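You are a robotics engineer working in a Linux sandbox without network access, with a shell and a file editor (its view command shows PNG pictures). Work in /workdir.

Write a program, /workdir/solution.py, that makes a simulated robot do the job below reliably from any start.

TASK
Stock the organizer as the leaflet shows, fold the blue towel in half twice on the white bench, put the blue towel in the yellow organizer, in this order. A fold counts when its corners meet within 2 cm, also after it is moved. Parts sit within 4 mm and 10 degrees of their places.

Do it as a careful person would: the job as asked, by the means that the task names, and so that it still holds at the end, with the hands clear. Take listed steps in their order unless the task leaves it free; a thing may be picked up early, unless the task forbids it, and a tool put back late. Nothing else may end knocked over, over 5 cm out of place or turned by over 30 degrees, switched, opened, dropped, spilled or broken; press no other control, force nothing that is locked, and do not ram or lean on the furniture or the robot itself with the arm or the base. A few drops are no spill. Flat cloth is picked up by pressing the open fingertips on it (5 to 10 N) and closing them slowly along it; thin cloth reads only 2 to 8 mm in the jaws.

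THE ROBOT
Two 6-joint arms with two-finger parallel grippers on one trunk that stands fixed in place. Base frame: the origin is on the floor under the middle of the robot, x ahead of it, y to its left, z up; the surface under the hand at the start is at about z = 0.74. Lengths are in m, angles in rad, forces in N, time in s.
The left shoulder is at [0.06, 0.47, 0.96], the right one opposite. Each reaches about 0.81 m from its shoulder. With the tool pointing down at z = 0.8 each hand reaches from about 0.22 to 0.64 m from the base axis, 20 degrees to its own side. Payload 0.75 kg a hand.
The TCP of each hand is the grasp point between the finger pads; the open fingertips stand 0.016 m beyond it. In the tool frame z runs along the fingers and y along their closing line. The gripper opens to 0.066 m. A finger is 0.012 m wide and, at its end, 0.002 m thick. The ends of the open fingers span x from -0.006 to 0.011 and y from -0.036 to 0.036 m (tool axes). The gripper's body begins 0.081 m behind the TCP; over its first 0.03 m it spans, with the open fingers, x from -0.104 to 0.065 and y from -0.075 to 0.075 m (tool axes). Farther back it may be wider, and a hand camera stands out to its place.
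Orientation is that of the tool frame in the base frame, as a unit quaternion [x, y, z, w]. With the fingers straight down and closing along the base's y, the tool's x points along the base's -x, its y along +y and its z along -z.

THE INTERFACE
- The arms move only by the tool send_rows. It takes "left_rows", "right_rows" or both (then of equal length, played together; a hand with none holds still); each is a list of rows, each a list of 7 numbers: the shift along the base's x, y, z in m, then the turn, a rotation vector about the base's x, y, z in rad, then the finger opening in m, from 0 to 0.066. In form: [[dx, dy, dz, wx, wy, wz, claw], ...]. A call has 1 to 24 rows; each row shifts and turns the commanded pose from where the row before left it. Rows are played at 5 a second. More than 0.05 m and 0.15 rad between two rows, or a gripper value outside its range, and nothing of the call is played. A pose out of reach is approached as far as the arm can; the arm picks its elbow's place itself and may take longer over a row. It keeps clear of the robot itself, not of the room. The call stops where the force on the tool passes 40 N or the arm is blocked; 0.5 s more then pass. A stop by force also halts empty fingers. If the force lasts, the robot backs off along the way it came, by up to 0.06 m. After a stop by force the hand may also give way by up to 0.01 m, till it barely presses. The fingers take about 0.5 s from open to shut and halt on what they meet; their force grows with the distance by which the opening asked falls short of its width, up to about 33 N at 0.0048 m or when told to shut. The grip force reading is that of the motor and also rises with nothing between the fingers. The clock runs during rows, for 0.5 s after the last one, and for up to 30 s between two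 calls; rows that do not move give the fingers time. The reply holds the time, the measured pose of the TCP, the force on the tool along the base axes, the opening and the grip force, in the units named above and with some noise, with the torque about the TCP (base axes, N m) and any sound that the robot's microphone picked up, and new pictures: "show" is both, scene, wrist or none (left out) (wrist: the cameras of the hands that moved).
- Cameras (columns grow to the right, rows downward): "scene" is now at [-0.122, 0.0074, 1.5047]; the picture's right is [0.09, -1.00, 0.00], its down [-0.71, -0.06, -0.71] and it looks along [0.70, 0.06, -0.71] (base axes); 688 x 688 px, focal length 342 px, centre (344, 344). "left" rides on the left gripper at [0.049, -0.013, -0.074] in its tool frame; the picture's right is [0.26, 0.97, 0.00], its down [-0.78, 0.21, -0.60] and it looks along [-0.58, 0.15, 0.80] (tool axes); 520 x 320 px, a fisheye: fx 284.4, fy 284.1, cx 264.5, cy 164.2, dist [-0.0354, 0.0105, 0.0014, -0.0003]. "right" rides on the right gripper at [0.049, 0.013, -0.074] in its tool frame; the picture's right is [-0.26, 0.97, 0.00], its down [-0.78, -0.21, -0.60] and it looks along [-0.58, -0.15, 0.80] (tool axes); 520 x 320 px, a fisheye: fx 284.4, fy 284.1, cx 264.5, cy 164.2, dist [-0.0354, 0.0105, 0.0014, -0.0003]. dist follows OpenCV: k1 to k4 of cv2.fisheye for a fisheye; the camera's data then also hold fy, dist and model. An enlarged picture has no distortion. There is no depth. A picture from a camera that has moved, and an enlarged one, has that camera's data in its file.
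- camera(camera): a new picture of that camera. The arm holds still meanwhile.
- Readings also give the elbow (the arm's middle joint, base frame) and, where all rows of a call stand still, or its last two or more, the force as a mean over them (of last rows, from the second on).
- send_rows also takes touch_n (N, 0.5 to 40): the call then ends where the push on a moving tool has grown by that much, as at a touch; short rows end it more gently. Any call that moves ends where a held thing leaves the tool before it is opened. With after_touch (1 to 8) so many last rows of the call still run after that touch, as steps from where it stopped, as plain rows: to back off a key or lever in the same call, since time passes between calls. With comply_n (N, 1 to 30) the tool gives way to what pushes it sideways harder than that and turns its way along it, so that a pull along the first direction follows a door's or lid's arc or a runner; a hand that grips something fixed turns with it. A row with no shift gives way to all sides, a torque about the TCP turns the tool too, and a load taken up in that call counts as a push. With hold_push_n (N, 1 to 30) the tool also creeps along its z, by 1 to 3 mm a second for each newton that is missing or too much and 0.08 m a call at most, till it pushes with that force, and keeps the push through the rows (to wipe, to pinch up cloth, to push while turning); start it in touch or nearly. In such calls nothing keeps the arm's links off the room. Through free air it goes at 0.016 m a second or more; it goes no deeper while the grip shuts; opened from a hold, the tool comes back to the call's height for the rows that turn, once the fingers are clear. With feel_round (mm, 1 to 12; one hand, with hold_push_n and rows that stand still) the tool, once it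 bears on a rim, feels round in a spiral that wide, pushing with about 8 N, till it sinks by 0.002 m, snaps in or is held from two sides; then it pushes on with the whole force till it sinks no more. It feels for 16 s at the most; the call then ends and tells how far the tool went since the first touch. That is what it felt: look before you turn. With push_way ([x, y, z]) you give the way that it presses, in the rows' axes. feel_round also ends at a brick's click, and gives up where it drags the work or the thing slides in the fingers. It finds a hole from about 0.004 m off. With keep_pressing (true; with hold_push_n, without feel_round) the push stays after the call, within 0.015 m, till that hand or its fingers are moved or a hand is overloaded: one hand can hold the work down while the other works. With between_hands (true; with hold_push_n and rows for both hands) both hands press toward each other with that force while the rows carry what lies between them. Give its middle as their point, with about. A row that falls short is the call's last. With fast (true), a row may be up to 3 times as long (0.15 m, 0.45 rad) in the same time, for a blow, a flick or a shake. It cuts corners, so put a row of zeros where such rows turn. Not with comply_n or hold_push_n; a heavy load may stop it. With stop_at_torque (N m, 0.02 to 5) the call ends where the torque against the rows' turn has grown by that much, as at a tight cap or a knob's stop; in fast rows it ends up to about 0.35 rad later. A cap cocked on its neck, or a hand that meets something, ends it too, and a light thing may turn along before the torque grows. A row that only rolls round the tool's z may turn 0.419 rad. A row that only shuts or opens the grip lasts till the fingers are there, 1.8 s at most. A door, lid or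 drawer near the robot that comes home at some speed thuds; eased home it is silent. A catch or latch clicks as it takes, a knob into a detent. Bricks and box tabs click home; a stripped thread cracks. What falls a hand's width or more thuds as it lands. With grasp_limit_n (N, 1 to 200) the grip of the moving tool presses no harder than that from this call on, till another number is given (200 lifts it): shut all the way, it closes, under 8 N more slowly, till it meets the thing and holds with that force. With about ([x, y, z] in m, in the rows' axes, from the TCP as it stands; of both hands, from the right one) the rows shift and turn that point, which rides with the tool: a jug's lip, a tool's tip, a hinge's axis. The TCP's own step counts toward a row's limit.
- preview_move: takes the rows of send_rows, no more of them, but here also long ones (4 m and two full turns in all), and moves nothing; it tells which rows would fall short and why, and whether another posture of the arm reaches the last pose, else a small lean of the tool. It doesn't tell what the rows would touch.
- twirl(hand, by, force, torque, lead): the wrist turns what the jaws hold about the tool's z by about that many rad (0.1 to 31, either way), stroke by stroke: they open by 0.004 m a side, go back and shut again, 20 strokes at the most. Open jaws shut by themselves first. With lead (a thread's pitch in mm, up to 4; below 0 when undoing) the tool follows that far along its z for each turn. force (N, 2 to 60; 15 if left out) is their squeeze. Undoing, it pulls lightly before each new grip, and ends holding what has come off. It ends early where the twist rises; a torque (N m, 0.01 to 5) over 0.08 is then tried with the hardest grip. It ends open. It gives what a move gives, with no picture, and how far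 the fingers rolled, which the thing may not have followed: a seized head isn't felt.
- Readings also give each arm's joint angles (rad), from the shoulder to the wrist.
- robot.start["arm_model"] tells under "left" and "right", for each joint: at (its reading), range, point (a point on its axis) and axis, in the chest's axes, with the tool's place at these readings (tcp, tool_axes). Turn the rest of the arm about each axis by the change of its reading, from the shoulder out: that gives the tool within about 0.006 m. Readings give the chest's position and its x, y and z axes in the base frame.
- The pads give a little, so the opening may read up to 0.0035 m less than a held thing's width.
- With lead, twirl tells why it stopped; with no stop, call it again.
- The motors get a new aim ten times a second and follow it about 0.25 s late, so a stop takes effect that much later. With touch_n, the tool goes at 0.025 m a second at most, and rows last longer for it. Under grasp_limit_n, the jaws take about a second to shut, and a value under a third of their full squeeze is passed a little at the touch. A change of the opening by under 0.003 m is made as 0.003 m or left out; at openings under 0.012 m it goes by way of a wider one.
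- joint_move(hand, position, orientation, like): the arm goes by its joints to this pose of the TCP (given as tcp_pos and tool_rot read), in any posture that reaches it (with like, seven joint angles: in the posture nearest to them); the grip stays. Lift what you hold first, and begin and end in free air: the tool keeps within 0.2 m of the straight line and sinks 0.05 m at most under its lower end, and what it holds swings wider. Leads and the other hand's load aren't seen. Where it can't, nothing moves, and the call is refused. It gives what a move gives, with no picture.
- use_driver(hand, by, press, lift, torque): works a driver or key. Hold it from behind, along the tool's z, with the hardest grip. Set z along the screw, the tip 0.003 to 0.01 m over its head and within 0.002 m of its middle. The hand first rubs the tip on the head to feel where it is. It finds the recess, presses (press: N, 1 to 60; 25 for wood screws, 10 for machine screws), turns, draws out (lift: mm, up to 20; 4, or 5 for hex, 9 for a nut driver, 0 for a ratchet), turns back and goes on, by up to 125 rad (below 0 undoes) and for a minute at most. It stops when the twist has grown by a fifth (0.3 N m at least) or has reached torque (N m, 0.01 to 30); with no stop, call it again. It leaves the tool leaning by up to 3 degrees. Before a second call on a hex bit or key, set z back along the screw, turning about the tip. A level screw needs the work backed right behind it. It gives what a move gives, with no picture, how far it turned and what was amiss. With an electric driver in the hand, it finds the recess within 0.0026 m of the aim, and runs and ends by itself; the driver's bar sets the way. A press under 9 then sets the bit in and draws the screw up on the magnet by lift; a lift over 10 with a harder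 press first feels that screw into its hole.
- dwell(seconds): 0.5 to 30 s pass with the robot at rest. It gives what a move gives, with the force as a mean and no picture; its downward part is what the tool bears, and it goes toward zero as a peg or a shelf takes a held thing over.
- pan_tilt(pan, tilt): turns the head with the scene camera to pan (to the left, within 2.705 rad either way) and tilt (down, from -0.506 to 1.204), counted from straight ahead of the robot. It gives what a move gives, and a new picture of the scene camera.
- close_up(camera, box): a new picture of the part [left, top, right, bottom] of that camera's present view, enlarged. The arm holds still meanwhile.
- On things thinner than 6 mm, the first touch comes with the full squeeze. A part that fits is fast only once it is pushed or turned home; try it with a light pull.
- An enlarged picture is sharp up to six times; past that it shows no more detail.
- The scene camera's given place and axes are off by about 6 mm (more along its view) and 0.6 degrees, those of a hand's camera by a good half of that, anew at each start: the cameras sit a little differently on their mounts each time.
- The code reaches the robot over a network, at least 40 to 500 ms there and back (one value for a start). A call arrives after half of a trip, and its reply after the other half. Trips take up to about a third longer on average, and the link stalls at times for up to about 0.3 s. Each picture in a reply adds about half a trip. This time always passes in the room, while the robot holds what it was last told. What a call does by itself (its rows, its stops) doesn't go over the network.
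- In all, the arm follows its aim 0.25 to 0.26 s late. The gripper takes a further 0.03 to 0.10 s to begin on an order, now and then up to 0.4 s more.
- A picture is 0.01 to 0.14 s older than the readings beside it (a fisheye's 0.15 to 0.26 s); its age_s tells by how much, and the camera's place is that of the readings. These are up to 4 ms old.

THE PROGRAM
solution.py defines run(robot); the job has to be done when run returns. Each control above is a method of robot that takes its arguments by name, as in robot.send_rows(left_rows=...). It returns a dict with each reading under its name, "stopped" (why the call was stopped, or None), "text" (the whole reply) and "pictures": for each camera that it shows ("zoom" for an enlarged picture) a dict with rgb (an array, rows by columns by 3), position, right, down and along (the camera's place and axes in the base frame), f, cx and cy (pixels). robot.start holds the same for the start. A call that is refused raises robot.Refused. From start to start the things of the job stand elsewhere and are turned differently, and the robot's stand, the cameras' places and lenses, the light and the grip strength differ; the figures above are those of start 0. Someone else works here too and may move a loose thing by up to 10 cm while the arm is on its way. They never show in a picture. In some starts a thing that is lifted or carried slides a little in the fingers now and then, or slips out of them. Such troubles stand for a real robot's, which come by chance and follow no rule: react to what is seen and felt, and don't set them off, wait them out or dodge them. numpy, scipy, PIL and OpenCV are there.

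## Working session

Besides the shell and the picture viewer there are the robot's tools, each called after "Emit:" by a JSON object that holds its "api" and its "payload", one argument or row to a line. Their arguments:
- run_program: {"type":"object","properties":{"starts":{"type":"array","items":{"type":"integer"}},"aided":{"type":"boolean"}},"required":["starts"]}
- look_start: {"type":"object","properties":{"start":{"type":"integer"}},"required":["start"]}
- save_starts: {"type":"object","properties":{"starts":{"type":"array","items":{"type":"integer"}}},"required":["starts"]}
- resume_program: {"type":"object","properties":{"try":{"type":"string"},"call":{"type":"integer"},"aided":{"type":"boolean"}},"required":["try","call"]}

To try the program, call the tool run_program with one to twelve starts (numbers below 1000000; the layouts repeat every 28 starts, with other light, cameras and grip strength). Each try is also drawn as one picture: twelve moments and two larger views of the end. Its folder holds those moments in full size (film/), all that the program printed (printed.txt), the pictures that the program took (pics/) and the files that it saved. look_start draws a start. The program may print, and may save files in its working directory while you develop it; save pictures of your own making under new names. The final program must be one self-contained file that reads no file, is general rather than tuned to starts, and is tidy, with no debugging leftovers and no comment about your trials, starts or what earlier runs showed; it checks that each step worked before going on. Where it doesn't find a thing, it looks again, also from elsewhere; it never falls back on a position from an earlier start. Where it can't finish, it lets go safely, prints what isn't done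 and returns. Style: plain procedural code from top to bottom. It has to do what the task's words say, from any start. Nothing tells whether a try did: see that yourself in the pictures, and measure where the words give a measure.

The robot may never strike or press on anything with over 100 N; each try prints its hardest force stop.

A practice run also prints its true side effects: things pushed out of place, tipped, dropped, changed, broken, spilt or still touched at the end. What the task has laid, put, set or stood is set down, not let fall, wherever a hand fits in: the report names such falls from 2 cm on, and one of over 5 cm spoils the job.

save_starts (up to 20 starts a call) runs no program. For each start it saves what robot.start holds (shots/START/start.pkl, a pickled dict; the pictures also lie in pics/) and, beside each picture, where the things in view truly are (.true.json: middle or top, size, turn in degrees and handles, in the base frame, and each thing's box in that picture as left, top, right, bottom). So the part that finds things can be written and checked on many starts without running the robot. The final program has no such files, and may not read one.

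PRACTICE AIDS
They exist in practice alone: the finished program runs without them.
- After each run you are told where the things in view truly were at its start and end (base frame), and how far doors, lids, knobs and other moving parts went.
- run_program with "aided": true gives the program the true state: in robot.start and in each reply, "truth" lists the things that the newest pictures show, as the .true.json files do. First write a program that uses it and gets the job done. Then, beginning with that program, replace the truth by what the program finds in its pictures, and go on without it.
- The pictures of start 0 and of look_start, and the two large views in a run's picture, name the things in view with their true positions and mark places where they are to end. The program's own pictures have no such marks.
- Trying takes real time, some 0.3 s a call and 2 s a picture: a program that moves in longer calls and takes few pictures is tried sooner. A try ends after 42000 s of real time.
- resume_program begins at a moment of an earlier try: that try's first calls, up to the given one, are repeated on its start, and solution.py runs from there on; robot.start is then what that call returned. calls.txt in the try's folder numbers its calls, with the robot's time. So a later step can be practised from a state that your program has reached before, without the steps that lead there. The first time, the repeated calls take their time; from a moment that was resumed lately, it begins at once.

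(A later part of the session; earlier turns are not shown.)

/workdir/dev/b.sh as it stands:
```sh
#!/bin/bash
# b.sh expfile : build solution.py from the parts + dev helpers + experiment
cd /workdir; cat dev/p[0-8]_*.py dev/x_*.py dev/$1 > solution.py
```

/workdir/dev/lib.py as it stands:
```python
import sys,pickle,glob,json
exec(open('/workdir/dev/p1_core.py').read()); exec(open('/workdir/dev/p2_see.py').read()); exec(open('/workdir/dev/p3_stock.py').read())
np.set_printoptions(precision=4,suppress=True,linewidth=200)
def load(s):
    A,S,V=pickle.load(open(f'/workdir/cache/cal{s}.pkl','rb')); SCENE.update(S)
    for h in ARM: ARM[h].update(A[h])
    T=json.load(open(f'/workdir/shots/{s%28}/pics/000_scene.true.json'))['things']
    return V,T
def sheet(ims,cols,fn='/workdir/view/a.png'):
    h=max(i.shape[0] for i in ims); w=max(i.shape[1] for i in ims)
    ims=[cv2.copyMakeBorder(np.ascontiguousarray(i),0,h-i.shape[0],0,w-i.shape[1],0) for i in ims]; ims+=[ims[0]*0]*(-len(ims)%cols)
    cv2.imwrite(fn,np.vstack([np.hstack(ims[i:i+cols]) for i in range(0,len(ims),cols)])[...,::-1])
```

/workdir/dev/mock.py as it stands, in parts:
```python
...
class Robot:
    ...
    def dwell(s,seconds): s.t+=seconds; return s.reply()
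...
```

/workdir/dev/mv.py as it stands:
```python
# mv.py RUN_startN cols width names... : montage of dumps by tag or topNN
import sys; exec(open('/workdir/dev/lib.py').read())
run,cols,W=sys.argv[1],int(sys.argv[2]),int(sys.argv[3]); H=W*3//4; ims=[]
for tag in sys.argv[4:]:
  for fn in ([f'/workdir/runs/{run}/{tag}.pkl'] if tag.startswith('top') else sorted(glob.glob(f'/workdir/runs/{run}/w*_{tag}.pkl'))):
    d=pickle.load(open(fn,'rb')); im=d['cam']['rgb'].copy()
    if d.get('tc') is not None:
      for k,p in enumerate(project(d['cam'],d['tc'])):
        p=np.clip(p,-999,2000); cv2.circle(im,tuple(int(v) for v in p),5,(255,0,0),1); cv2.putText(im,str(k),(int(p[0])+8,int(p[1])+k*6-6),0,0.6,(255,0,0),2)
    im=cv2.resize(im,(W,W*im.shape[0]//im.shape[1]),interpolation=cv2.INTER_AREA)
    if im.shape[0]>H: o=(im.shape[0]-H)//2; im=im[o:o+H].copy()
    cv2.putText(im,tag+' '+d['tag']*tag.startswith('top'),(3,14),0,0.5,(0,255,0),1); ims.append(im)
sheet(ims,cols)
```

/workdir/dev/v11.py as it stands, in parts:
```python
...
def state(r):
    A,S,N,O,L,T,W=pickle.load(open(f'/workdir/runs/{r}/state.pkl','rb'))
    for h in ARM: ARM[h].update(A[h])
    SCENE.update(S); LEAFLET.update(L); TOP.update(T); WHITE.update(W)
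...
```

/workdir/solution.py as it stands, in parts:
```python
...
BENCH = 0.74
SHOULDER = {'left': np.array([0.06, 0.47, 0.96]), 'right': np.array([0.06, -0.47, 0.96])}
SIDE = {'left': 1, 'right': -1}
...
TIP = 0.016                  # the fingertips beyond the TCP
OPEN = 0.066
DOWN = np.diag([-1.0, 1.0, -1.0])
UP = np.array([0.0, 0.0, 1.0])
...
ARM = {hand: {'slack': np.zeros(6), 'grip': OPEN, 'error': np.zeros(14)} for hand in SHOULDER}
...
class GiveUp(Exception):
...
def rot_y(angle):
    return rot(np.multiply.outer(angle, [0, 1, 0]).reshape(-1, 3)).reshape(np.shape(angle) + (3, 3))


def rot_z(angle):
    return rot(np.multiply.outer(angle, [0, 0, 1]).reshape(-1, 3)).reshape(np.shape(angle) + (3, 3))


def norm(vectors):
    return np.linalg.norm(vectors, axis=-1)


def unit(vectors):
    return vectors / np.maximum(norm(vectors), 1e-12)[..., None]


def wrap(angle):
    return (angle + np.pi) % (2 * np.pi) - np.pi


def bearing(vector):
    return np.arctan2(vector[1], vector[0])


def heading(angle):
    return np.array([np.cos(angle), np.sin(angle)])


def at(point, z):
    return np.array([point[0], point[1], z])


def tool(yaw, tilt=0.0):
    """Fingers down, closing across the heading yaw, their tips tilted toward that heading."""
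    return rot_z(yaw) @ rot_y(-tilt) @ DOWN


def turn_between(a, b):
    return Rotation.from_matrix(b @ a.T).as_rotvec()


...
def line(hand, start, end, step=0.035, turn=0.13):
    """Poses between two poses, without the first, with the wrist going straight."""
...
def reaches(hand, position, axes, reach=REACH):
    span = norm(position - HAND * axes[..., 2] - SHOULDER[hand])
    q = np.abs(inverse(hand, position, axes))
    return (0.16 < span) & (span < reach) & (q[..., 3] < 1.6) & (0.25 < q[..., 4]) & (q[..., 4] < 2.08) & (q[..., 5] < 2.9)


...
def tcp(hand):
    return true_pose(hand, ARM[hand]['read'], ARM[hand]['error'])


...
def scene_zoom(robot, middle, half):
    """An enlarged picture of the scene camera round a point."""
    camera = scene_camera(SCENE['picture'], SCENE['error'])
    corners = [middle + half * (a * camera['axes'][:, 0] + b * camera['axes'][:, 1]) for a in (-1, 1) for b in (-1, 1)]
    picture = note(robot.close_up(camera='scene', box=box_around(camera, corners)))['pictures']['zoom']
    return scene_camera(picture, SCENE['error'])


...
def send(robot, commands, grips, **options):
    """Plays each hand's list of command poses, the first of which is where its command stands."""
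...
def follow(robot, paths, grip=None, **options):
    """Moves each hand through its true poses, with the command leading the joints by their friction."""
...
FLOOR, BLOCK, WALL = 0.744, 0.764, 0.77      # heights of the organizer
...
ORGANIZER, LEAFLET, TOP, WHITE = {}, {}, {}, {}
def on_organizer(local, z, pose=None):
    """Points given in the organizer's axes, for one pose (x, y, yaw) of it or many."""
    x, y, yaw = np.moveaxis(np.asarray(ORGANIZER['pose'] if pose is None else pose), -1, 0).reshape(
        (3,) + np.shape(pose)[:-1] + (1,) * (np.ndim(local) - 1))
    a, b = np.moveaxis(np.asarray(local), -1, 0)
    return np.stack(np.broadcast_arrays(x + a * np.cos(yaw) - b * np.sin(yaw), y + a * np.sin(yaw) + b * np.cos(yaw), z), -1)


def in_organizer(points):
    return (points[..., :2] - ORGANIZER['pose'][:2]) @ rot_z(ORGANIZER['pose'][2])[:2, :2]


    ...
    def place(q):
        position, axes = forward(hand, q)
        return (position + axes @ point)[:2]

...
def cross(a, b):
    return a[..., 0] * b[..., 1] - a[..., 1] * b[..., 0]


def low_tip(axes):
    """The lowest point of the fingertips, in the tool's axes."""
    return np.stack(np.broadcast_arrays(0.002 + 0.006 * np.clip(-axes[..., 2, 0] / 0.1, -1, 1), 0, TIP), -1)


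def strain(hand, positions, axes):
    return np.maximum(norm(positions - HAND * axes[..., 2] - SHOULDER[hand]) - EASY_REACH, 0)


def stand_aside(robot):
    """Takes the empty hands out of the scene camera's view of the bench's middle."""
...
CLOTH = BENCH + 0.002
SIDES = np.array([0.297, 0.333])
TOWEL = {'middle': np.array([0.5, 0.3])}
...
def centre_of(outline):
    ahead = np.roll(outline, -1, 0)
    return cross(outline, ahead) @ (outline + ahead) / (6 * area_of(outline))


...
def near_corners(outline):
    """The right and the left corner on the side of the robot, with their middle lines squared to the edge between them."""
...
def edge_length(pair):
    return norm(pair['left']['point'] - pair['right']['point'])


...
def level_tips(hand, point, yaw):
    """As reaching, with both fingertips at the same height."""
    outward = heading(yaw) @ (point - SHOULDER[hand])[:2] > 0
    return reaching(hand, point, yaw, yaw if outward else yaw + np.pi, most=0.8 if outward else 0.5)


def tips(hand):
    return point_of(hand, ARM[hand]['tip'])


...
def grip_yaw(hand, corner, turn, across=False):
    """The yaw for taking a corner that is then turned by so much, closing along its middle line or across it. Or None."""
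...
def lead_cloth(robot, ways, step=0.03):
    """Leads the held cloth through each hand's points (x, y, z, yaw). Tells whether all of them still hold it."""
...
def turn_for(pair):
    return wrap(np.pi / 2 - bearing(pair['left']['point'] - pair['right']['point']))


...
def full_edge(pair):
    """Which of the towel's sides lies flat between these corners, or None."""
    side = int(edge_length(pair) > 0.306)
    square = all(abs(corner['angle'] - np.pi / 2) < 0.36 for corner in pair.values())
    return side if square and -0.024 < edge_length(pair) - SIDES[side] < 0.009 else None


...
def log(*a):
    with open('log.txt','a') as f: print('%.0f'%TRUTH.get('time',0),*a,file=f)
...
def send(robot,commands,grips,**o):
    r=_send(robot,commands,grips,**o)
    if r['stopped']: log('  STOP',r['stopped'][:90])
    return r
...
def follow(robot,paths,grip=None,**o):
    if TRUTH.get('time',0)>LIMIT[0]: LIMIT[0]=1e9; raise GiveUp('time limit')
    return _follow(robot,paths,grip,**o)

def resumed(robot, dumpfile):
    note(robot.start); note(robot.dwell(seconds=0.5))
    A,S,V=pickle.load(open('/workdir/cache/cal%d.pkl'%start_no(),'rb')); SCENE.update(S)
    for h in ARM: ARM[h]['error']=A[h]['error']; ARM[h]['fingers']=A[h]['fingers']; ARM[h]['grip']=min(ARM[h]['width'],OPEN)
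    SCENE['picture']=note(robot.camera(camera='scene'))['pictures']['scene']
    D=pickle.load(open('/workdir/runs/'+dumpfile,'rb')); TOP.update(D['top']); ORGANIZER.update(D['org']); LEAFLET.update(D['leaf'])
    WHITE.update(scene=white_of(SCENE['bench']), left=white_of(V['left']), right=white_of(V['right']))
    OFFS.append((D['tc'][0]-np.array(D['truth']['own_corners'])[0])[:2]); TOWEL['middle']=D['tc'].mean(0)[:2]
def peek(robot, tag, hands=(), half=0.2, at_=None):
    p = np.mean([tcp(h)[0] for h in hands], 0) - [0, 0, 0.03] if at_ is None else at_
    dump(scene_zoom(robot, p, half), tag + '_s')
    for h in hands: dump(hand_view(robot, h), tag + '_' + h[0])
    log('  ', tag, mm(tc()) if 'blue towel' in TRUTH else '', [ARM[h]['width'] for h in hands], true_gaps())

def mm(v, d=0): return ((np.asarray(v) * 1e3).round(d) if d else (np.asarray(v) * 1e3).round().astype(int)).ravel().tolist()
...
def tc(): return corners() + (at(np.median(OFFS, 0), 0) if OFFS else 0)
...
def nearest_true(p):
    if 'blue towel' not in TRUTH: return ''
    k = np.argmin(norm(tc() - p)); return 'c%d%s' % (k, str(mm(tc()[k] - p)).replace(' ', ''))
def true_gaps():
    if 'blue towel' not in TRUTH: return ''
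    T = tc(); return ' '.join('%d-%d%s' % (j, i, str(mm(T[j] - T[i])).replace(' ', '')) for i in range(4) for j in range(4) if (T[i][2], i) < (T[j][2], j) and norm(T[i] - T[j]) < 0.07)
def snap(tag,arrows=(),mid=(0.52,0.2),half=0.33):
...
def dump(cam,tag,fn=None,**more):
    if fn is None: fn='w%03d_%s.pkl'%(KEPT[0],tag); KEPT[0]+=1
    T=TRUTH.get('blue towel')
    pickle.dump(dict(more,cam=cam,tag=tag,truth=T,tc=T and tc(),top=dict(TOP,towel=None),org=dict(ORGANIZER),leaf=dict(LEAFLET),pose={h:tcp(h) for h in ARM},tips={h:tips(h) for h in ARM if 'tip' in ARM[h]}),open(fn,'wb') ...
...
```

View /workdir/view/a.png

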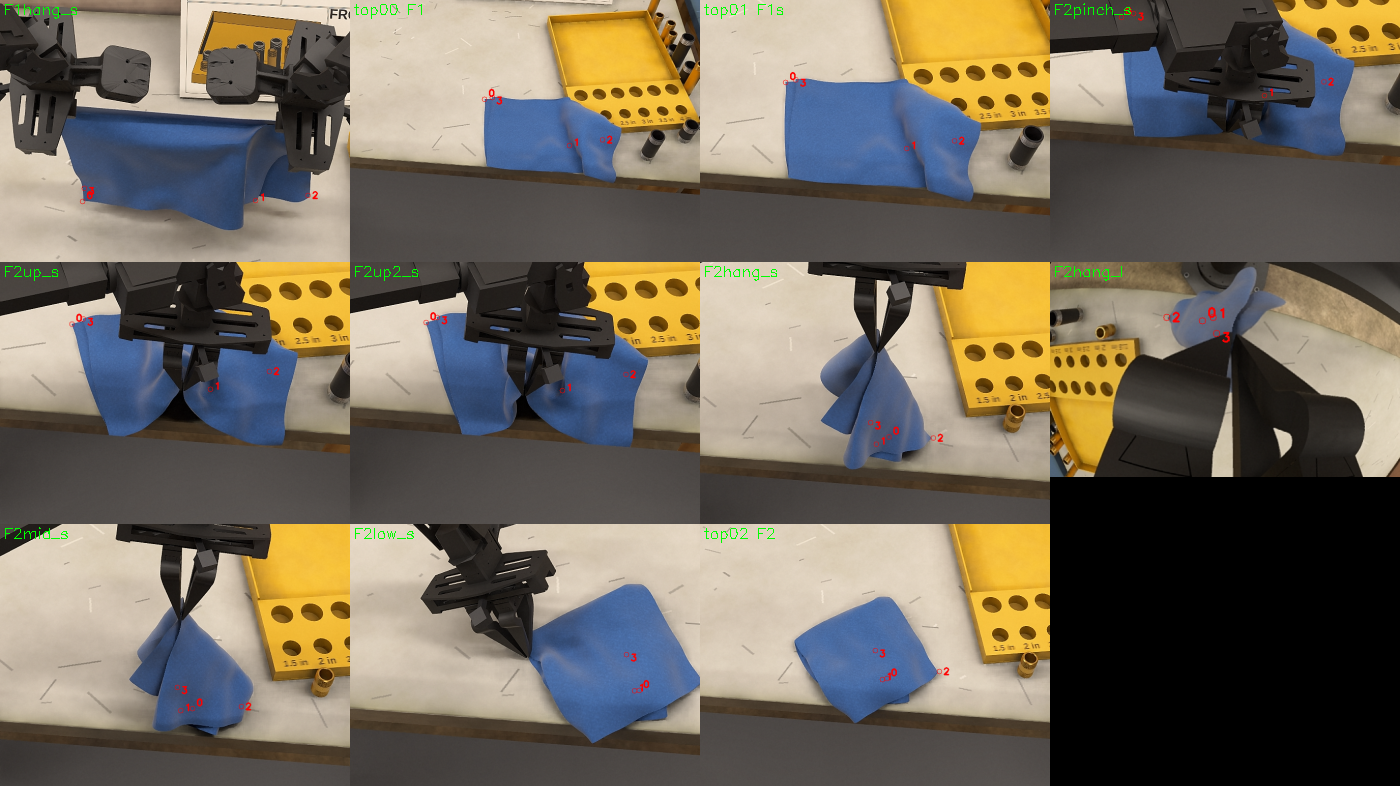

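```bash
cd /workdir
cat > dev/e16.py <<'E'

def sharp(outline, corner, least=0.012, most=0.07):
    """The corner with its point where its two straight edges cross."""
    lines = []
    for side in (-1, 1):
        way = heading(bearing(corner['inward']) + side * np.pi / 4)
        along, off = (outline - corner['point']) @ way, cross(way, outline - corner['point'])
        near = (least < along) & (along < most) & (np.abs(off) < 0.008 + 0.15 * along)
        if near.sum() < 8:
            return corner
        slope, start = np.polyfit(along[near], off[near], 1)
        normal = np.array([-way[1], way[0]])
        lines.append((normal - slope * way, start))
    return dict(corner, point=corner['point'] + np.linalg.solve([l[0] for l in lines], [l[1] for l in lines]))


def near_pair(outline):
    return {hand: sharp(outline, corner) for hand, corner in near_corners(outline).items()}


def reaching(hand, point, yaw, toward=None, most=1.2, tip=None, ease=0, least=0):
    toward = bearing(point - SHOULDER[hand]) if toward is None else toward
    leans = np.arange(0, most, 0.02)
    axes = rot_z(toward) @ rot_y(-leans) @ rot_z(-toward) @ tool(yaw, least or ARM[hand].get('lean', 0) * (tip is not None))
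    positions = point - np.einsum('nij,nj->ni', axes, low_tip(axes) if tip is None else tip + 0 * axes[:, 0])
    fine = reaches(hand, positions, axes) & reaches(hand, positions - 0.008 * UP, axes)
    best = np.argmin(leans + ease * strain(hand, positions, axes) + 10 * ~fine)
    return (positions[best], axes[best]) if fine.any() else None


def press_on(robot, poses, opening):
    """Brings the open fingertips of each hand down on its pose."""
    follow(robot, {hand: line(hand, tcp(hand), (at(p, 0.88), a), 0.048) + line(hand, (at(p, 0.88), a), (p + 0.03 * UP, a), 0.048) for hand, (p, a) in poses.items()}, grip=opening)
    follow(robot, {hand: line(hand, tcp(hand), (p + 0.01 * UP, a), 0.02) for hand, (p, a) in poses.items()})
    follow(robot, {hand: line(hand, tcp(hand), (p - at(0.5 * (tcp(hand)[0] - p), 0.008), a), 0.007) for hand, (p, a) in poses.items()})
    for hand, (p, a) in poses.items(): ARM[hand]['tip'] = low_tip(a)
    log('    down', *[(mm(tcp(hand)[0] - p), mm(turn_between(a, tcp(hand)[1]))) for hand, (p, a) in poses.items()])


def rub(robot, drifts, before, after, push=7):
    """Moves the fingers slowly from one opening to another while their tips press and drift."""
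    shares = np.r_[0, 0, np.linspace(0, 1, int(abs(after - before) / 0.007) + 2), 1]
    send(robot, {hand: [(share * at(drift, 0), DOWN) for share in np.r_[shares[1:], 1]] for hand, drift in drifts.items()},
         {hand: before + (after - before) * shares[1:] for hand in drifts}, hold_push_n=push, push_way=[0, 0, -1])
    for hand in drifts: ARM[hand]['slack'][1] = 1


def lift(robot, hands, height, **o):
    follow(robot, {hand: line(hand, tcp(hand), (tcp(hand)[0] + (BENCH + height - tips(hand)[2]) * UP, tcp(hand)[1]), 0.012) for hand in hands}, **o)


def gather(robot, pair, tail=0.012, span=0.044):
    poses = {}
    for hand, corner in pair.items():
        yaw = grip_yaw(hand, corner, turn_for(pair))
        poses[hand] = level_tips(hand, at(corner['point'] + (tail + span / 2) * corner['inward'], CLOTH), yaw)
        ARM[hand].update(yaw=yaw, lean=0)
    press_on(robot, poses, span); peek(robot, 'G0', list(pair))
    rub(robot, {hand: span / 2 * corner['inward'] for hand, corner in pair.items()}, span, 0)
    lift(robot, pair, 0.015, grip=0)
    log('   gathered', *[(ARM[h]['width'], mm((tips(h)[:2] - pair[h]['point']) @ pair[h]['inward']), nearest_true(tips(h))) for h in pair]); peek(robot, 'G1', list(pair))


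def straddle(robot, pair, inset, lean, tag):
    poses = {}
    for hand, corner in pair.items():
        point = at(corner['point'] + inset * corner['inward'], BENCH + 0.001); outward = bearing(point - SHOULDER[hand])
        yaw = outward + wrap(bearing(corner['inward']) - outward)
        poses[hand] = reaching(hand, point, yaw, yaw, 0.5, least=lean)
        ARM[hand].update(yaw=yaw, lean=lean)
    press_on(robot, poses, OPEN); peek(robot, tag + '0', list(pair))
    rub(robot, {hand: 0.3 * inset * corner['inward'] for hand, corner in pair.items()}, OPEN, 0)
    lift(robot, pair, 0.018, grip=0)
    log('   straddled', *[(ARM[h]['width'], mm((tips(h)[:2] - pair[h]['point']) @ pair[h]['inward']), nearest_true(tips(h))) for h in pair]); peek(robot, tag + '1', list(pair))


def hang_half(robot, x, y, width, length, tag):
    """Lifts the held edge till the towel hangs free and lays its lower half down from x on. Returns the corners that lie."""
    def lead(stations, step=0.03):
        edge = tips('left') - tips('right')
        start = np.r_[(tips('left') + tips('right')) / 2, norm(edge), wrap(bearing(edge) - np.pi / 2)]
        goals = np.array([[a, y, BENCH + z, width, 0] for a, z in stations])
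        states = np.vstack([np.linspace(start, goals[0], 7)[1:], goals[1:]])
        return lead_cloth(robot, {hand: [[*(state[:2] + SIDE[hand] * state[3] / 2 * heading(state[4] + np.pi / 2)), state[2],
                                          ARM[hand]['yaw'] + state[4] - start[4]] for state in states] for hand in ARM}, step)
    lead_cloth(robot, {hand: [[*tips(hand)[:2], BENCH + 0.07, ARM[hand]['yaw']]] for hand in ARM})
    lead([(x + 0.02, length + 0.04)], 0.04)
    robot.dwell(seconds=1); peek(robot, tag + 'hang', at_=np.array([x, y, 0.9]), half=0.25); log('    forces', *[ARM[h]['force'] for h in ARM])
    lead([(x - 0.02, length + 0.015), (x + 0.03, length - 0.025), (x + 0.115, length - 0.085), (x + 0.18, length - 0.14)])
    camera = scene_zoom(robot, np.array([x + 0.06, y, CLOTH]), 0.23); dump(camera, tag + 'half')
    lying = near_pair(towel_outline(camera))
    log('   lying', *[(mm(c['point']), '%.0f' % np.degrees(c['angle']), nearest_true(at(c['point'], CLOTH))) for c in lying.values()], mm(edge_length(lying)), true_gaps())
    TOWEL['middle'] = np.array([x + 0.1, y])
    return lying


def bring_onto(robot, lying, inset, width, level, tag):
    places = {hand: lying[hand]['point'] + inset * lying[hand]['inward'] for hand in ARM}
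    excess = (norm(places['left'] - places['right']) - width) * unit(places['left'] - places['right'])
    places = {hand: place - SIDE[hand] * excess / 2 for hand, place in places.items()}
    turn = turn_for(lying); yaws = {hand: ARM[hand]['yaw'] - turn for hand in ARM}
    lead_cloth(robot, {hand: [[place[0] + x, place[1], BENCH + z, yaws[hand]] for x, z in ((0.07, 0.1), (0.015, 0.04))] for hand, place in places.items()})
    for z in (0.008, 0):
        lead_cloth(robot, {hand: [[*place, level + z, yaws[hand]]] for hand, place in places.items()}, 0.012)
    log('   placed', *[mm(tips(hand) - at(places[hand], level)) for hand in places]); peek(robot, tag + 'low', list(ARM))


def shove(robot, hand, point, yaw, end, turn):
    pose = level_tips(hand, at(point, CLOTH + 0.002), yaw); press_on(robot, {hand: pose}, OPEN)
    path = [level_tips(hand, at(point + share * (end - point), CLOTH - 0.004), yaw + share * turn) for share in np.linspace(0, 1, 17)[1:]]
    follow(robot, {hand: path}); log('   shoved', mm(tcp(hand)[0] - path[-1][0]), ARM[hand]['force'])
    lift(robot, [hand], 0.05); ARM[hand].pop('tip')


def box(outline):
    (cx, cy), (a, b), angle = cv2.minAreaRect(outline.astype(np.float32))
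    angle = np.radians(angle) + (np.pi / 2 if b > a else 0)
    return np.array([cx, cy]), max(a, b), min(a, b), angle


def free(robot, hands, tag):
    lift(robot, hands, 0.05); peek(robot, tag + 'free', list(hands))
    for hand in hands: ARM[hand].pop('tip')


def run(robot):
    resumed(robot, '026_start0/top02.pkl')
    try:
        outline = look_at_towel(robot); pair = near_pair(outline)
        log('pair', *[nearest_true(at(c['point'], CLOTH)) for c in pair.values()])
        width, length = np.roll(SIDES, full_edge(pair))
        gather(robot, pair)
        lying = hang_half(robot, 0.28, 0.135, width - 0.08, length - 0.04, 'F1')
        bring_onto(robot, lying, 0.056, width - 0.08, CLOTH + 0.001, 'F1')
        rub(robot, {hand: -0.022 * lying[hand]['inward'] for hand in ARM}, 0, 0.044, 6); peek(robot, 'F1open', list(ARM))
        free(robot, ARM, 'F1')
        outline = look_at_towel(robot); snap('F1'); log('FOLD1', true_gaps(), box(outline))
        middle, long, short, angle = box(outline); along = np.pi / 2 + wrap(2 * (angle - np.pi / 2)) / 2
        shove(robot, 'left', middle + 0.02 * heading(along), along - np.pi, np.array([0.345 + long / 2 - 0.02, 0.06]), np.pi - along)
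        TOWEL['middle'] = np.array([0.5, 0.06])
        outline = look_at_towel(robot); snap('shoved'); log('SHOVED', true_gaps(), box(outline))
        pair = near_pair(outline); held = edge_length(pair) - 0.056
        straddle(robot, pair, 0.021, 0.65, 'S')
        lying = hang_half(robot, 0.345, 0.06, held, width - 0.03, 'F2')
        bring_onto(robot, lying, 0.032, held, CLOTH + 0.005, 'F2')
        rub(robot, {hand: -0.012 * lying[hand]['inward'] for hand in ARM}, 0, 0.05, 5); peek(robot, 'F2open', list(ARM))
        free(robot, ARM, 'F2')
        outline = look_at_towel(robot); snap('F2'); log('FOLD2', true_gaps(), box(outline))
        corner = near_pair(outline)['right']; hand = 'right'
        straddle(robot, {hand: corner}, 0.026, 0.2, 'T'); ARM[hand]['lean'] = 0
        start, yaw, way = tips(hand)[:2], ARM[hand]['yaw'], corner['inward']
        lead_cloth(robot, {hand: [[*(start + 0.02 * way), BENCH + 0.08, yaw]]}); peek(robot, 'Tup', [hand])
        tray = on_organizer([0.06, 0], 0)[:2]; out = heading(ORGANIZER['pose'][2] - 0.7 * np.pi); turn = wrap(bearing(-out) - bearing(way))
        lead_cloth(robot, {hand: [[*(start + 0.08 * way), BENCH + 0.17, yaw], [*(start + 0.08 * way), BENCH + 0.25, yaw], [*(tray - 0.11 * out), BENCH + 0.25, yaw + turn]]})
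        robot.dwell(seconds=0.5); peek(robot, 'Thang', [hand], at_=tips(hand) - 0.08 * UP)
        lead_cloth(robot, {hand: [[*(tray + x * out), FLOOR + z, yaw + turn] for x, z in ((-0.11, 0.2), (-0.06, 0.16), (0.0, 0.1), (0.06, 0.035), (0.078, 0.006))]}, 0.02); peek(robot, 'Tlow', [hand])
        rub(robot, {hand: 0.008 * out}, 0, 0.05, 5)
        free(robot, [hand], 'T'); TOWEL['middle'] = tray
        outline = look_at_towel(robot); snap('T', mid=(0.52, -0.15)); log('PUT', true_gaps(), box(outline), mm(in_organizer(centre_of(outline))))
    except GiveUp as e: log('GIVEUP', e)
E
cat > dev/t14.py <<'E'

_run = run
def rect(x0, y0, x1, y1):
    P = np.array([(x0, y0), (x1, y0), (x1, y1), (x0, y1)])
    return np.vstack([np.linspace(a, b, int(norm(a - b) / 0.002), endpoint=False) for a, b in zip(P, np.roll(P, -1, 0))])
def run(robot):
    global look_at_towel, towel_outline
    D = pickle.load(open('/workdir/runs/026_start0/top02.pkl', 'rb'))
    outs = [towel_outline(D['cam']), rect(0.28, -0.01, 0.45, 0.285), rect(0.28, -0.01, 0.45, 0.285), rect(0.345, -0.02, 0.64, 0.145), rect(0.345, -0.02, 0.64, 0.145), rect(0.345, -0.02, 0.5, 0.145), rect(0.5, -0.3, 0.65, -0.14)]
    def look_at_towel(robot):
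        stand_aside(robot); TOWEL['camera'] = D['cam']; return outs.pop(0)
    towel_outline = lambda cam: outs.pop(0)
    _run(robot)
E
dev/b.sh e16.py; cat dev/t14.py >> solution.py; python3 dev/mock.py 0; grep -E "OUT|GIVE" /tmp/mock/999_start0/log.txt | cut -c1-200; dev/b.sh e16.py
```

```text
Traceback (most recent call last):
  File "/workdir/dev/mock.py", line 47, in <module>
    R=Robot(); runpy.run_path('/workdir/solution.py')['run'](R); print('mock ok: calls',R.n,'sim s',round(R.t),'pics',R.pics)
               ~~~~~~~~~~~~~~~~~~~~~~~~~~~~~~~~~~~~~~~~~~~~~^^^
  File "/workdir/solution.py", line 2329, in run
    outs = [towel_outline(D['cam']), rect(0.28, -0.01, 0.45, 0.285), rect(0.28, -0.01, 0.45, 0.285), rect(0.345, -0.02, 0.64, 0.145), rect(0.345, -0.02, 0.64, 0.145), rect(0.345, -0.02, 0.5, 0.145), rect(0.5, -0.3, 0.65, -0.14)]
            ~~~~~~~~~~~~~^^^^^^^^^^
  File "/workdir/solution.py", line 1510, in towel_outline
    blue = is_blue(sample(camera, grid)) & (grid[..., :2] @ TOP['inward'][1] > TOP['edges'][1])
                                                            ~~~^^^^^^^^^^
KeyError: 'inward'
grep: /tmp/mock/999_start0/log.txt: No such file or directory
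```

```bash
cd /workdir; sed -i "s/^    outs = \[towel_outline/    TOP.update(D['top']); outs = [towel_outline/" dev/t14.py; dev/b.sh e16.py; cat dev/t14.py >> solution.py; python3 dev/mock.py 0; grep -E "OUT|GIVE" /tmp/mock/999_start0/log.txt | cut -c1-200; dev/b.sh e16.py
```

```text
Traceback (most recent call last):
  File "/workdir/dev/mock.py", line 47, in <module>
    R=Robot(); runpy.run_path('/workdir/solution.py')['run'](R); print('mock ok: calls',R.n,'sim s',round(R.t),'pics',R.pics)
               ~~~~~~~~~~~~~~~~~~~~~~~~~~~~~~~~~~~~~~~~~~~~~^^^
  File "/workdir/solution.py", line 2333, in run
    _run(robot)
    ~~~~^^^^^^^
  File "/workdir/solution.py", line 2303, in run
    straddle(robot, pair, 0.021, 0.65, 'S')
    ~~~~~~~~^^^^^^^^^^^^^^^^^^^^^^^^^^^^^^^
  File "/workdir/solution.py", line 2231, in straddle
    press_on(robot, poses, OPEN); peek(robot, tag + '0', list(pair))
    ~~~~~~~~^^^^^^^^^^^^^^^^^^^^
  File "/workdir/solution.py", line 2193, in press_on
    follow(robot, {hand: line(hand, tcp(hand), (at(p, 0.88), a), 0.048) + line(hand, (at(p, 0.88), a), (p + 0.03 * UP, a), 0.048) for hand, (p, a) in poses.items()}, grip=opening)
                                                                                                                                            ^^^^^^
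TypeError: cannot unpack non-iterable NoneType object
```

```bash
cd /workdir; python3 - <<'E'
s=open('/workdir/dev/e16.py').read()
s=s.replace("""        poses[hand] = reaching(hand, point, yaw, yaw, 0.5, least=lean)
        ARM[hand].update(yaw=yaw, lean=lean)
""","""        least = next(l for l in np.arange(lean, -0.1, -0.05) if reaches(hand, point - TIP * tool(yaw, l + 0.06)[:, 2], tool(yaw, l + 0.06)) or l < 0.1)
        poses[hand] = reaching(hand, point, yaw, yaw, 0.5, least=least); log('    lean', hand, least)
        ARM[hand].update(yaw=yaw, lean=least)
""").replace("straddle(robot, pair, 0.021, 0.65, 'S')","straddle(robot, pair, 0.021, 0.75, 'S')")
open('/workdir/dev/e16.py','w').write(s)
E
dev/b.sh e16.py; cat dev/t14.py >> solution.py; python3 dev/mock.py 0; grep -E "OUT|GIVE|lean" /tmp/mock/999_start0/log.txt | cut -c1-200; dev/b.sh e16.py
```

```text
mock ok: calls 97 sim s 111 pics 47
52     lean left 0.2999999999999996
52     lean right 0.44999999999999973
83     lean right 0.2
```

```bash
cd /workdir; sed -i 's/np.array(\[0.345 + long \/ 2 - 0.02, 0.06\])/np.array([0.37 + long \/ 2 - 0.025, 0.06])/; s/middle + 0.02 \* heading(along)/middle + 0.025 * heading(along)/; s/hang_half(robot, 0.345, 0.06/hang_half(robot, 0.37, 0.06/' dev/e16.py; dev/b.sh e16.py; cat dev/t14.py >> solution.py; python3 dev/mock.py 0; grep -E "OUT|GIVE|lean" /tmp/mock/999_start0/log.txt | cut -c1-200; dev/b.sh e16.py
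```

```text
mock ok: calls 97 sim s 112 pics 47
52     lean left 0.2999999999999996
52     lean right 0.44999999999999973
84     lean right 0.2
```

Emit:
{"api": "resume_program", "payload": {
  "try": "026_start0",
  "call": 61,
  "aided": true
}}

```text
start 0: the program ran to its end; ended at 283 s after 102 calls; force stops 0; side effects: none; picture: runs/030_start0/film.png
truly, at the start (base frame, m): yellow organizer middle [0.462, 0.026, 0.755], turned -81.0 degrees; brass pipe nipple middle [0.318, -0.196, 0.759], turned -177.0 degrees; brass pipe nipple middle [0.632, -0.241, 0.765], turned 127.0 degrees; brass pipe nipple middle [0.553, -0.187, 0.772], turned 106.0 degrees; brass pipe nipple middle [0.576, -0.286, 0.778], turned -31.0 degrees; brass pipe nipple middle [0.661, -0.173, 0.784], turned -54.0 degrees; brass pipe nipple middle [0.438, -0.279, 0.791], turned -87.0 degrees; black pipe nipple middle [0.552, -0.35, 0.759], turned -84.0 degrees; black pipe nipple middle [0.343, -0.355, 0.765], turned -179.0 degrees; black pipe nipple middle [0.451, -0.177, 0.772], turned -65.0 degrees; black pipe nipple middle [0.296, -0.277, 0.778], turned 66.0 degrees; black pipe nipple middle [0.35, -0.257, 0.784], turned 119.0 degrees; black pipe nipple middle [0.504, -0.215, 0.791], turned 176.0 degrees; blue towel middle [0.475, 0.37, 0.755], its own corners [[0.439, 0.372, 0.741], [0.402, 0.289, 0.764], [0.508, 0.244, 0.741], [0.585, 0.468, 0.741]], 36% lying open; white bench top [0.595, 0.215, 0.74], turned -90.0 degrees; yellow organizer top [0.516, 0.034, 0.744], turned -81.0 degrees
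truly, at the end (base frame, m): yellow organizer middle [0.51, -0.239, 0.755], turned -81.0 degrees; brass pipe nipple middle [0.318, -0.196, 0.759], turned -177.0 degrees; brass pipe nipple middle [0.654, -0.355, 0.765], turned 128.0 degrees; brass pipe nipple middle [0.58, -0.367, 0.772], turned 111.0 degrees; brass pipe nipple middle [0.601, -0.364, 0.778], turned -8.0 degrees; brass pipe nipple middle [0.694, -0.349, 0.784], turned -63.0 degrees; brass pipe nipple middle [0.456, -0.388, 0.791], turned -92.0 degrees; black pipe nipple middle [0.558, -0.374, 0.759], turned -83.0 degrees; black pipe nipple middle [0.341, -0.359, 0.765], turned 176.0 degrees; black pipe nipple middle [0.485, -0.386, 0.772], turned -69.0 degrees; black pipe nipple middle [0.296, -0.277, 0.778], turned 66.0 degrees; black pipe nipple middle [0.375, -0.404, 0.784], turned 113.0 degrees; black pipe nipple middle [0.532, -0.378, 0.791], turned 171.0 degrees; blue towel middle [0.588, -0.12, 0.761], its own corners [[0.661, -0.096, 0.758], [0.562, -0.293, 0.755], [0.484, -0.113, 0.772], [0.495, -0.06, 0.741]], 34% lying open; white bench top [0.595, 0.215, 0.74], turned -90.0 degrees; yellow organizer top [0.564, -0.23, 0.744], turned -81.0 degrees
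```

```bash
cd /workdir; cat runs/030_start0/log.txt | sed -E 's/\[[-0-9, ]{50,}\]//' | cut -c1-200; python3 dev/mv.py 030_start0 4 350 G1_l G1_r F1hang_s F1low_r F1open_r top00 top01 S1_s S1_r F2hang_s F2low_r top02 T1_r Thang_s Tlow_s top03
```

```text
144 pair c0[1,1,-1] c1[-1,-2,-1]
153     down ([1, 1, -1], [-8, -7, 5]) ([0, 0, -2], [8, -7, 3])
153    G0  [0.044, 0.0445] 
163    gathered (0.0, [50], 'c0[-21,38,-9]') (0.0025, [54], 'c1[-12,-15,0]')
163    G1  [0.0, 0.0025] 
168    F1hang  [] 
168     forces [ 2.3  0.4 -6.4] [ 8.7 16.9  6.5]
173    lying ([342, 118], '91', 'c3[-1,0,-1]') ([309, -82], '101', 'c2[4,-4,-1]') [203] 0-3[-23,-59,25]
178    placed [-1, -1, 0] [0, 1, 2]
178    F1low  [0.0, 0.0027] 2-1[-29,21,0] 0-3[-19,-59,12]
182    F1open  [0.042, 0.043] 2-1[-5,40,0] 0-3[-18,-59,11]
185    F1free  [0.0437, 0.0437] 1-2[4,-35,1] 0-3[-18,-59,11]
191 TOP 0 F1 0.31 
191 FOLD1 1-2[4,-35,1] 0-3[-18,-59,11] (array([ 0.3434, -0.011 ]), 0.22567974030971527, 0.17901115119457245, np.float64(2.089466290295245))
198     down ([3, -2, -2], [-9, -11, -3])
202    shoved [-3, -9, 5] [-16.   11.5  13.6]
208 TOP 1 shoved 0.31 
208 SHOVED 1-2[34,-17,1] 0-3[43,-45,9] (array([0.4806, 0.0507]), 0.24303653836250305, 0.17163556814193726, np.float64(3.0068934277630026))
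208     lean left 0.44999999999999973
208     lean right 0.4999999999999998
215     down ([1, -2, -1], [-8, -8, 8]) ([2, 1, 0], [9, -5, -3])
215    S0  [0.066, 0.0658] 1-2[34,-17,1] 0-3[42,-46,10]
219   STOP stopped in row 7 (left hand): the held thing left the tool; the commanded pose is now the 
221    straddled (0.0018, [25], 'c3[-9,5,3]') (0.0035, [26], 'c0[-8,87,8]')
221    S1  [0.0018, 0.0035] 1-2[35,-16,1] 0-3[36,-39,5]
225    F2hang  [] 
225     forces [ 0.8 -1.6 -7.4] [ 0.5 -0.2 -6.2]
231    lying ([397, 127], '95', 'c2[7,-1,-1]') ([417, -28], '97', 'c1[27,-14,-1]') [156] 3-0[-29,42,47]
235    placed [0, -2, 1] [-1, 2, 2]
235    F2low  [0.0018, 0.0035] 3-2[21,-20,9]
240    F2open  [0.0498, 0.05] 3-2[6,-37,1]
243    F2free  [0.05, 0.0505] 3-2[4,-47,1]
248 TOP 2 F2 0.26 
248 FOLD2 3-2[4,-47,1] (array([0.4876, 0.0506]), 0.20211836695671082, 0.1564418077468872, np.float64(1.739265866692978))
248     lean right 0.2
254     down ([1, 1, 0], [-1, 1, -15])
254    T0  [0.066] 3-2[4,-47,1]
261    straddled (0.0015, [39], 'c1[35,-8,11]')
261    T1  [0.0015] 3-2[3,-50,0]
263    Tup  [0.0015] 3-2[6,-50,0]
268    Thang  [0.0015] 2-3[-11,-51,34]
274    Tlow  [0.0015] 2-3[-11,-53,31]
279    Tfree  [0.05] 2-3[-11,-53,31]
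283 TOP 3 T 0.34 
283 PUT 2-3[-11,-53,31] (array([ 0.6143, -0.1434]), 0.2939397096633911, 0.18840403854846954, np.float64(1.7584615490008624)) [110, 95]
```

View /workdir/view/a.png

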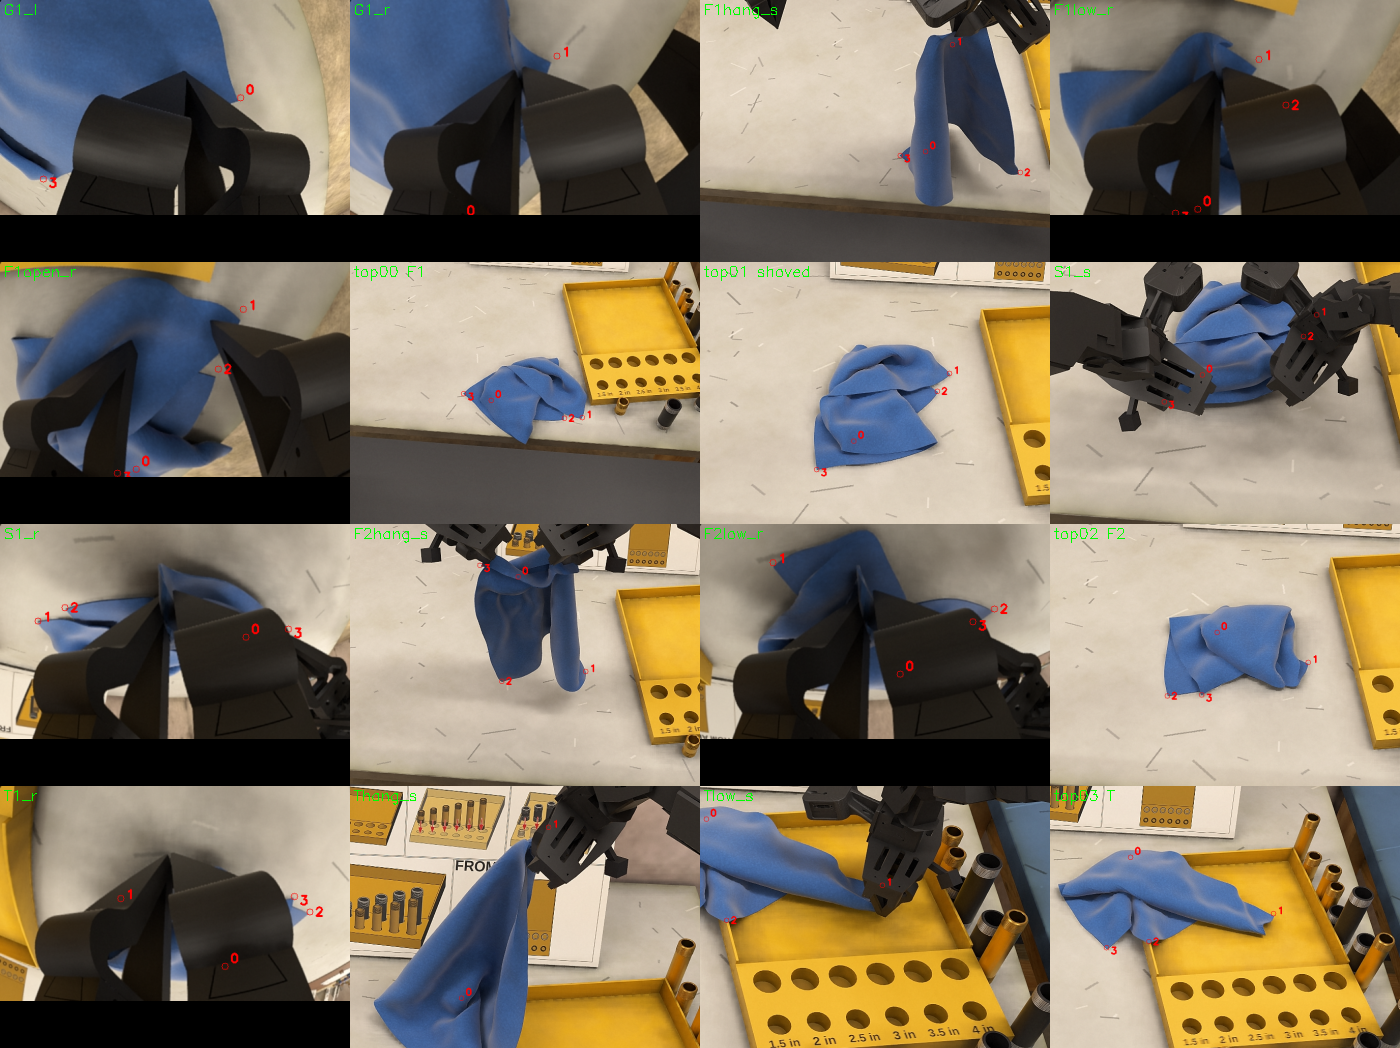

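```bash
cd /workdir; python3 - <<'E'
s=open('/workdir/dev/e16.py').read()
s=s.replace("def gather(robot, pair, tail=0.012, span=0.044):","def gather(robot, pair, tail=0.012, span=0.044, push=7):").replace("for hand, corner in pair.items()}, span, 0)\n    lift(robot, pair, 0.015","for hand, corner in pair.items()}, span, 0, push)\n    lift(robot, pair, 0.015")
a=s.index("        outline = look_at_towel(robot); pair = near_pair(outline)\n        log('pair'"); b=s.index("        outline = look_at_towel(robot); snap('F1')")
s=s[:a]+"""        if TRUTH['time'] < 160:
            for tail, span, push in ((0.01, 0.052, 12), (0.01, 0.042, 14), (0.006, 0.034, 14)):
                outline = look_at_towel(robot); pair = near_pair(outline); snap('g'); before = tc()
                log('TRIAL', tail, span, push, *[nearest_true(at(c['point'], CLOTH)) for c in pair.values()])
                gather(robot, pair, tail, span, push); place = {h: tips(h)[:2] for h in ARM}
                lead_cloth(robot, {h: [[*place[h], BENCH + z, ARM[h]['yaw']] for z in (0.06, 0.01, 0.0)] for h in ARM}, 0.015)
                rub(robot, {hand: -span / 2 * pair[hand]['inward'] for hand in ARM}, 0, span, 8); peek(robot, 'open', list(ARM))
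                free(robot, ARM, 'g'); log('RESULT', mm(tc()[0] - before[0]), mm(tc()[1] - before[1]))
            outline = look_at_towel(robot); snap('g')
            return
"""+s[b:]
s=s.replace("        outline = look_at_towel(robot); snap('F1')","        width = 0.297; outline = look_at_towel(robot); snap('F1')")
s=s.replace("resumed(robot, '026_start0/top02.pkl')","resumed(robot, '026_start0/top02.pkl' if robot.start.get('time', 0) < 160 else '026_start0/top03.pkl')")
open('/workdir/dev/e17.py','w').write(s)
E
sed -i 's/outs = \[towel_outline(D\[.cam.\]), /outs = [towel_outline(D["cam"])]*4 + [/' dev/t14.py
dev/b.sh e17.py; cat dev/t14.py >> solution.py; python3 dev/mock.py 0; grep -E "OUT|GIVE|lean" /tmp/mock/999_start0/log.txt | cut -c1-200; dev/b.sh e17.py; sed -n 91p runs/026_start0/calls.txt
```

```text
mock ok: calls 66 sim s 71 pics 37
91 193.7 s close_up
```

Emit:
{"api": "resume_program", "payload": {
  "try": "026_start0",
  "call": 61,
  "aided": true
}}

```text
start 0: the program ran to its end; ended at 236 s after 69 calls; force stops 0; side effects: none; picture: runs/031_start0/film.png
truly, at the start (base frame, m): yellow organizer middle [0.462, 0.026, 0.755], turned -81.0 degrees; brass pipe nipple middle [0.318, -0.196, 0.759], turned -177.0 degrees; brass pipe nipple middle [0.632, -0.241, 0.765], turned 127.0 degrees; brass pipe nipple middle [0.553, -0.187, 0.772], turned 106.0 degrees; brass pipe nipple middle [0.576, -0.286, 0.778], turned -31.0 degrees; brass pipe nipple middle [0.661, -0.173, 0.784], turned -54.0 degrees; brass pipe nipple middle [0.438, -0.279, 0.791], turned -87.0 degrees; black pipe nipple middle [0.552, -0.35, 0.759], turned -84.0 degrees; black pipe nipple middle [0.343, -0.355, 0.765], turned -179.0 degrees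; black pipe nipple middle [0.451, -0.177, 0.772], turned -65.0 degrees; black pipe nipple middle [0.296, -0.277, 0.778], turned 66.0 degrees; black pipe nipple middle [0.35, -0.257, 0.784], turned 119.0 degrees; black pipe nipple middle [0.504, -0.215, 0.791], turned 176.0 degrees; blue towel middle [0.475, 0.37, 0.755], its own corners [[0.439, 0.372, 0.741], [0.402, 0.289, 0.764], [0.508, 0.244, 0.741], [0.585, 0.468, 0.741]], 36% lying open; white bench top [0.595, 0.215, 0.74], turned -90.0 degrees; yellow organizer top [0.516, 0.034, 0.744], turned -81.0 degrees
truly, at the end (base frame, m): yellow organizer middle [0.509, -0.238, 0.755], turned -81.0 degrees; brass pipe nipple middle [0.318, -0.196, 0.759], turned -177.0 degrees; brass pipe nipple middle [0.654, -0.355, 0.765], turned 128.0 degrees; brass pipe nipple middle [0.58, -0.367, 0.772], turned 111.0 degrees; brass pipe nipple middle [0.601, -0.364, 0.778], turned -8.0 degrees; brass pipe nipple middle [0.694, -0.348, 0.784], turned -63.0 degrees; brass pipe nipple middle [0.456, -0.387, 0.791], turned -92.0 degrees; black pipe nipple middle [0.557, -0.373, 0.759], turned -83.0 degrees; black pipe nipple middle [0.341, -0.359, 0.765], turned 176.0 degrees; black pipe nipple middle [0.485, -0.386, 0.772], turned -69.0 degrees; black pipe nipple middle [0.296, -0.277, 0.778], turned 66.0 degrees; black pipe nipple middle [0.374, -0.403, 0.784], turned 113.0 degrees; black pipe nipple middle [0.532, -0.378, 0.791], turned 171.0 degrees; blue towel middle [0.41, 0.184, 0.742], its own corners [[0.239, 0.322, 0.742], [0.263, 0.033, 0.741], [0.575, 0.041, 0.749], [0.571, 0.328, 0.743]], 96% lying open; white bench top [0.595, 0.215, 0.74], turned -90.0 degrees; yellow organizer top [0.564, -0.229, 0.744],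 turned -81.0 degrees
```

Emit:
{"api": "resume_program", "payload": {
  "try": "026_start0",
  "call": 90,
  "aided": true
}}

```text
start 0: the program ran to its end; ended at 288 s after 69 calls; force stops 0; side effects: none; picture: runs/032_start0/film.png
truly, at the start (base frame, m): yellow organizer middle [0.462, 0.026, 0.755], turned -81.0 degrees; brass pipe nipple middle [0.318, -0.196, 0.759], turned -177.0 degrees; brass pipe nipple middle [0.632, -0.241, 0.765], turned 127.0 degrees; brass pipe nipple middle [0.553, -0.187, 0.772], turned 106.0 degrees; brass pipe nipple middle [0.576, -0.286, 0.778], turned -31.0 degrees; brass pipe nipple middle [0.661, -0.173, 0.784], turned -54.0 degrees; brass pipe nipple middle [0.438, -0.279, 0.791], turned -87.0 degrees; black pipe nipple middle [0.552, -0.35, 0.759], turned -84.0 degrees; black pipe nipple middle [0.343, -0.355, 0.765], turned -179.0 degrees; black pipe nipple middle [0.451, -0.177, 0.772], turned -65.0 degrees; black pipe nipple middle [0.296, -0.277, 0.778], turned 66.0 degrees; black pipe nipple middle [0.35, -0.257, 0.784], turned 119.0 degrees; black pipe nipple middle [0.504, -0.215, 0.791], turned 176.0 degrees; blue towel middle [0.475, 0.37, 0.755], its own corners [[0.439, 0.372, 0.741], [0.402, 0.289, 0.764], [0.508, 0.244, 0.741], [0.585, 0.468, 0.741]], 36% lying open; white bench top [0.595, 0.215, 0.74], turned -90.0 degrees; yellow organizer top [0.516, 0.034, 0.744], turned -81.0 degrees
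truly, at the end (base frame, m): yellow organizer middle [0.51, -0.238, 0.755], turned -81.0 degrees; brass pipe nipple middle [0.318, -0.196, 0.759], turned -177.0 degrees; brass pipe nipple middle [0.654, -0.355, 0.765], turned 128.0 degrees; brass pipe nipple middle [0.58, -0.367, 0.772], turned 111.0 degrees; brass pipe nipple middle [0.601, -0.364, 0.778], turned -8.0 degrees; brass pipe nipple middle [0.694, -0.348, 0.784], turned -63.0 degrees; brass pipe nipple middle [0.456, -0.387, 0.791], turned -92.0 degrees; black pipe nipple middle [0.557, -0.374, 0.759], turned -83.0 degrees; black pipe nipple middle [0.341, -0.359, 0.765], turned 176.0 degrees; black pipe nipple middle [0.485, -0.386, 0.772], turned -69.0 degrees; black pipe nipple middle [0.296, -0.277, 0.778], turned 66.0 degrees; black pipe nipple middle [0.374, -0.404, 0.784], turned 113.0 degrees; black pipe nipple middle [0.532, -0.378, 0.791], turned 171.0 degrees; blue towel middle [0.561, -0.199, 0.762], its own corners [[0.516, -0.306, 0.757], [0.655, -0.193, 0.745], [0.526, -0.325, 0.776], [0.526, -0.296, 0.768]], 25% lying open; white bench top [0.595, 0.215, 0.74], turned -90.0 degrees; yellow organizer top [0.564, -0.229, 0.744], turned -81.0 degrees
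```

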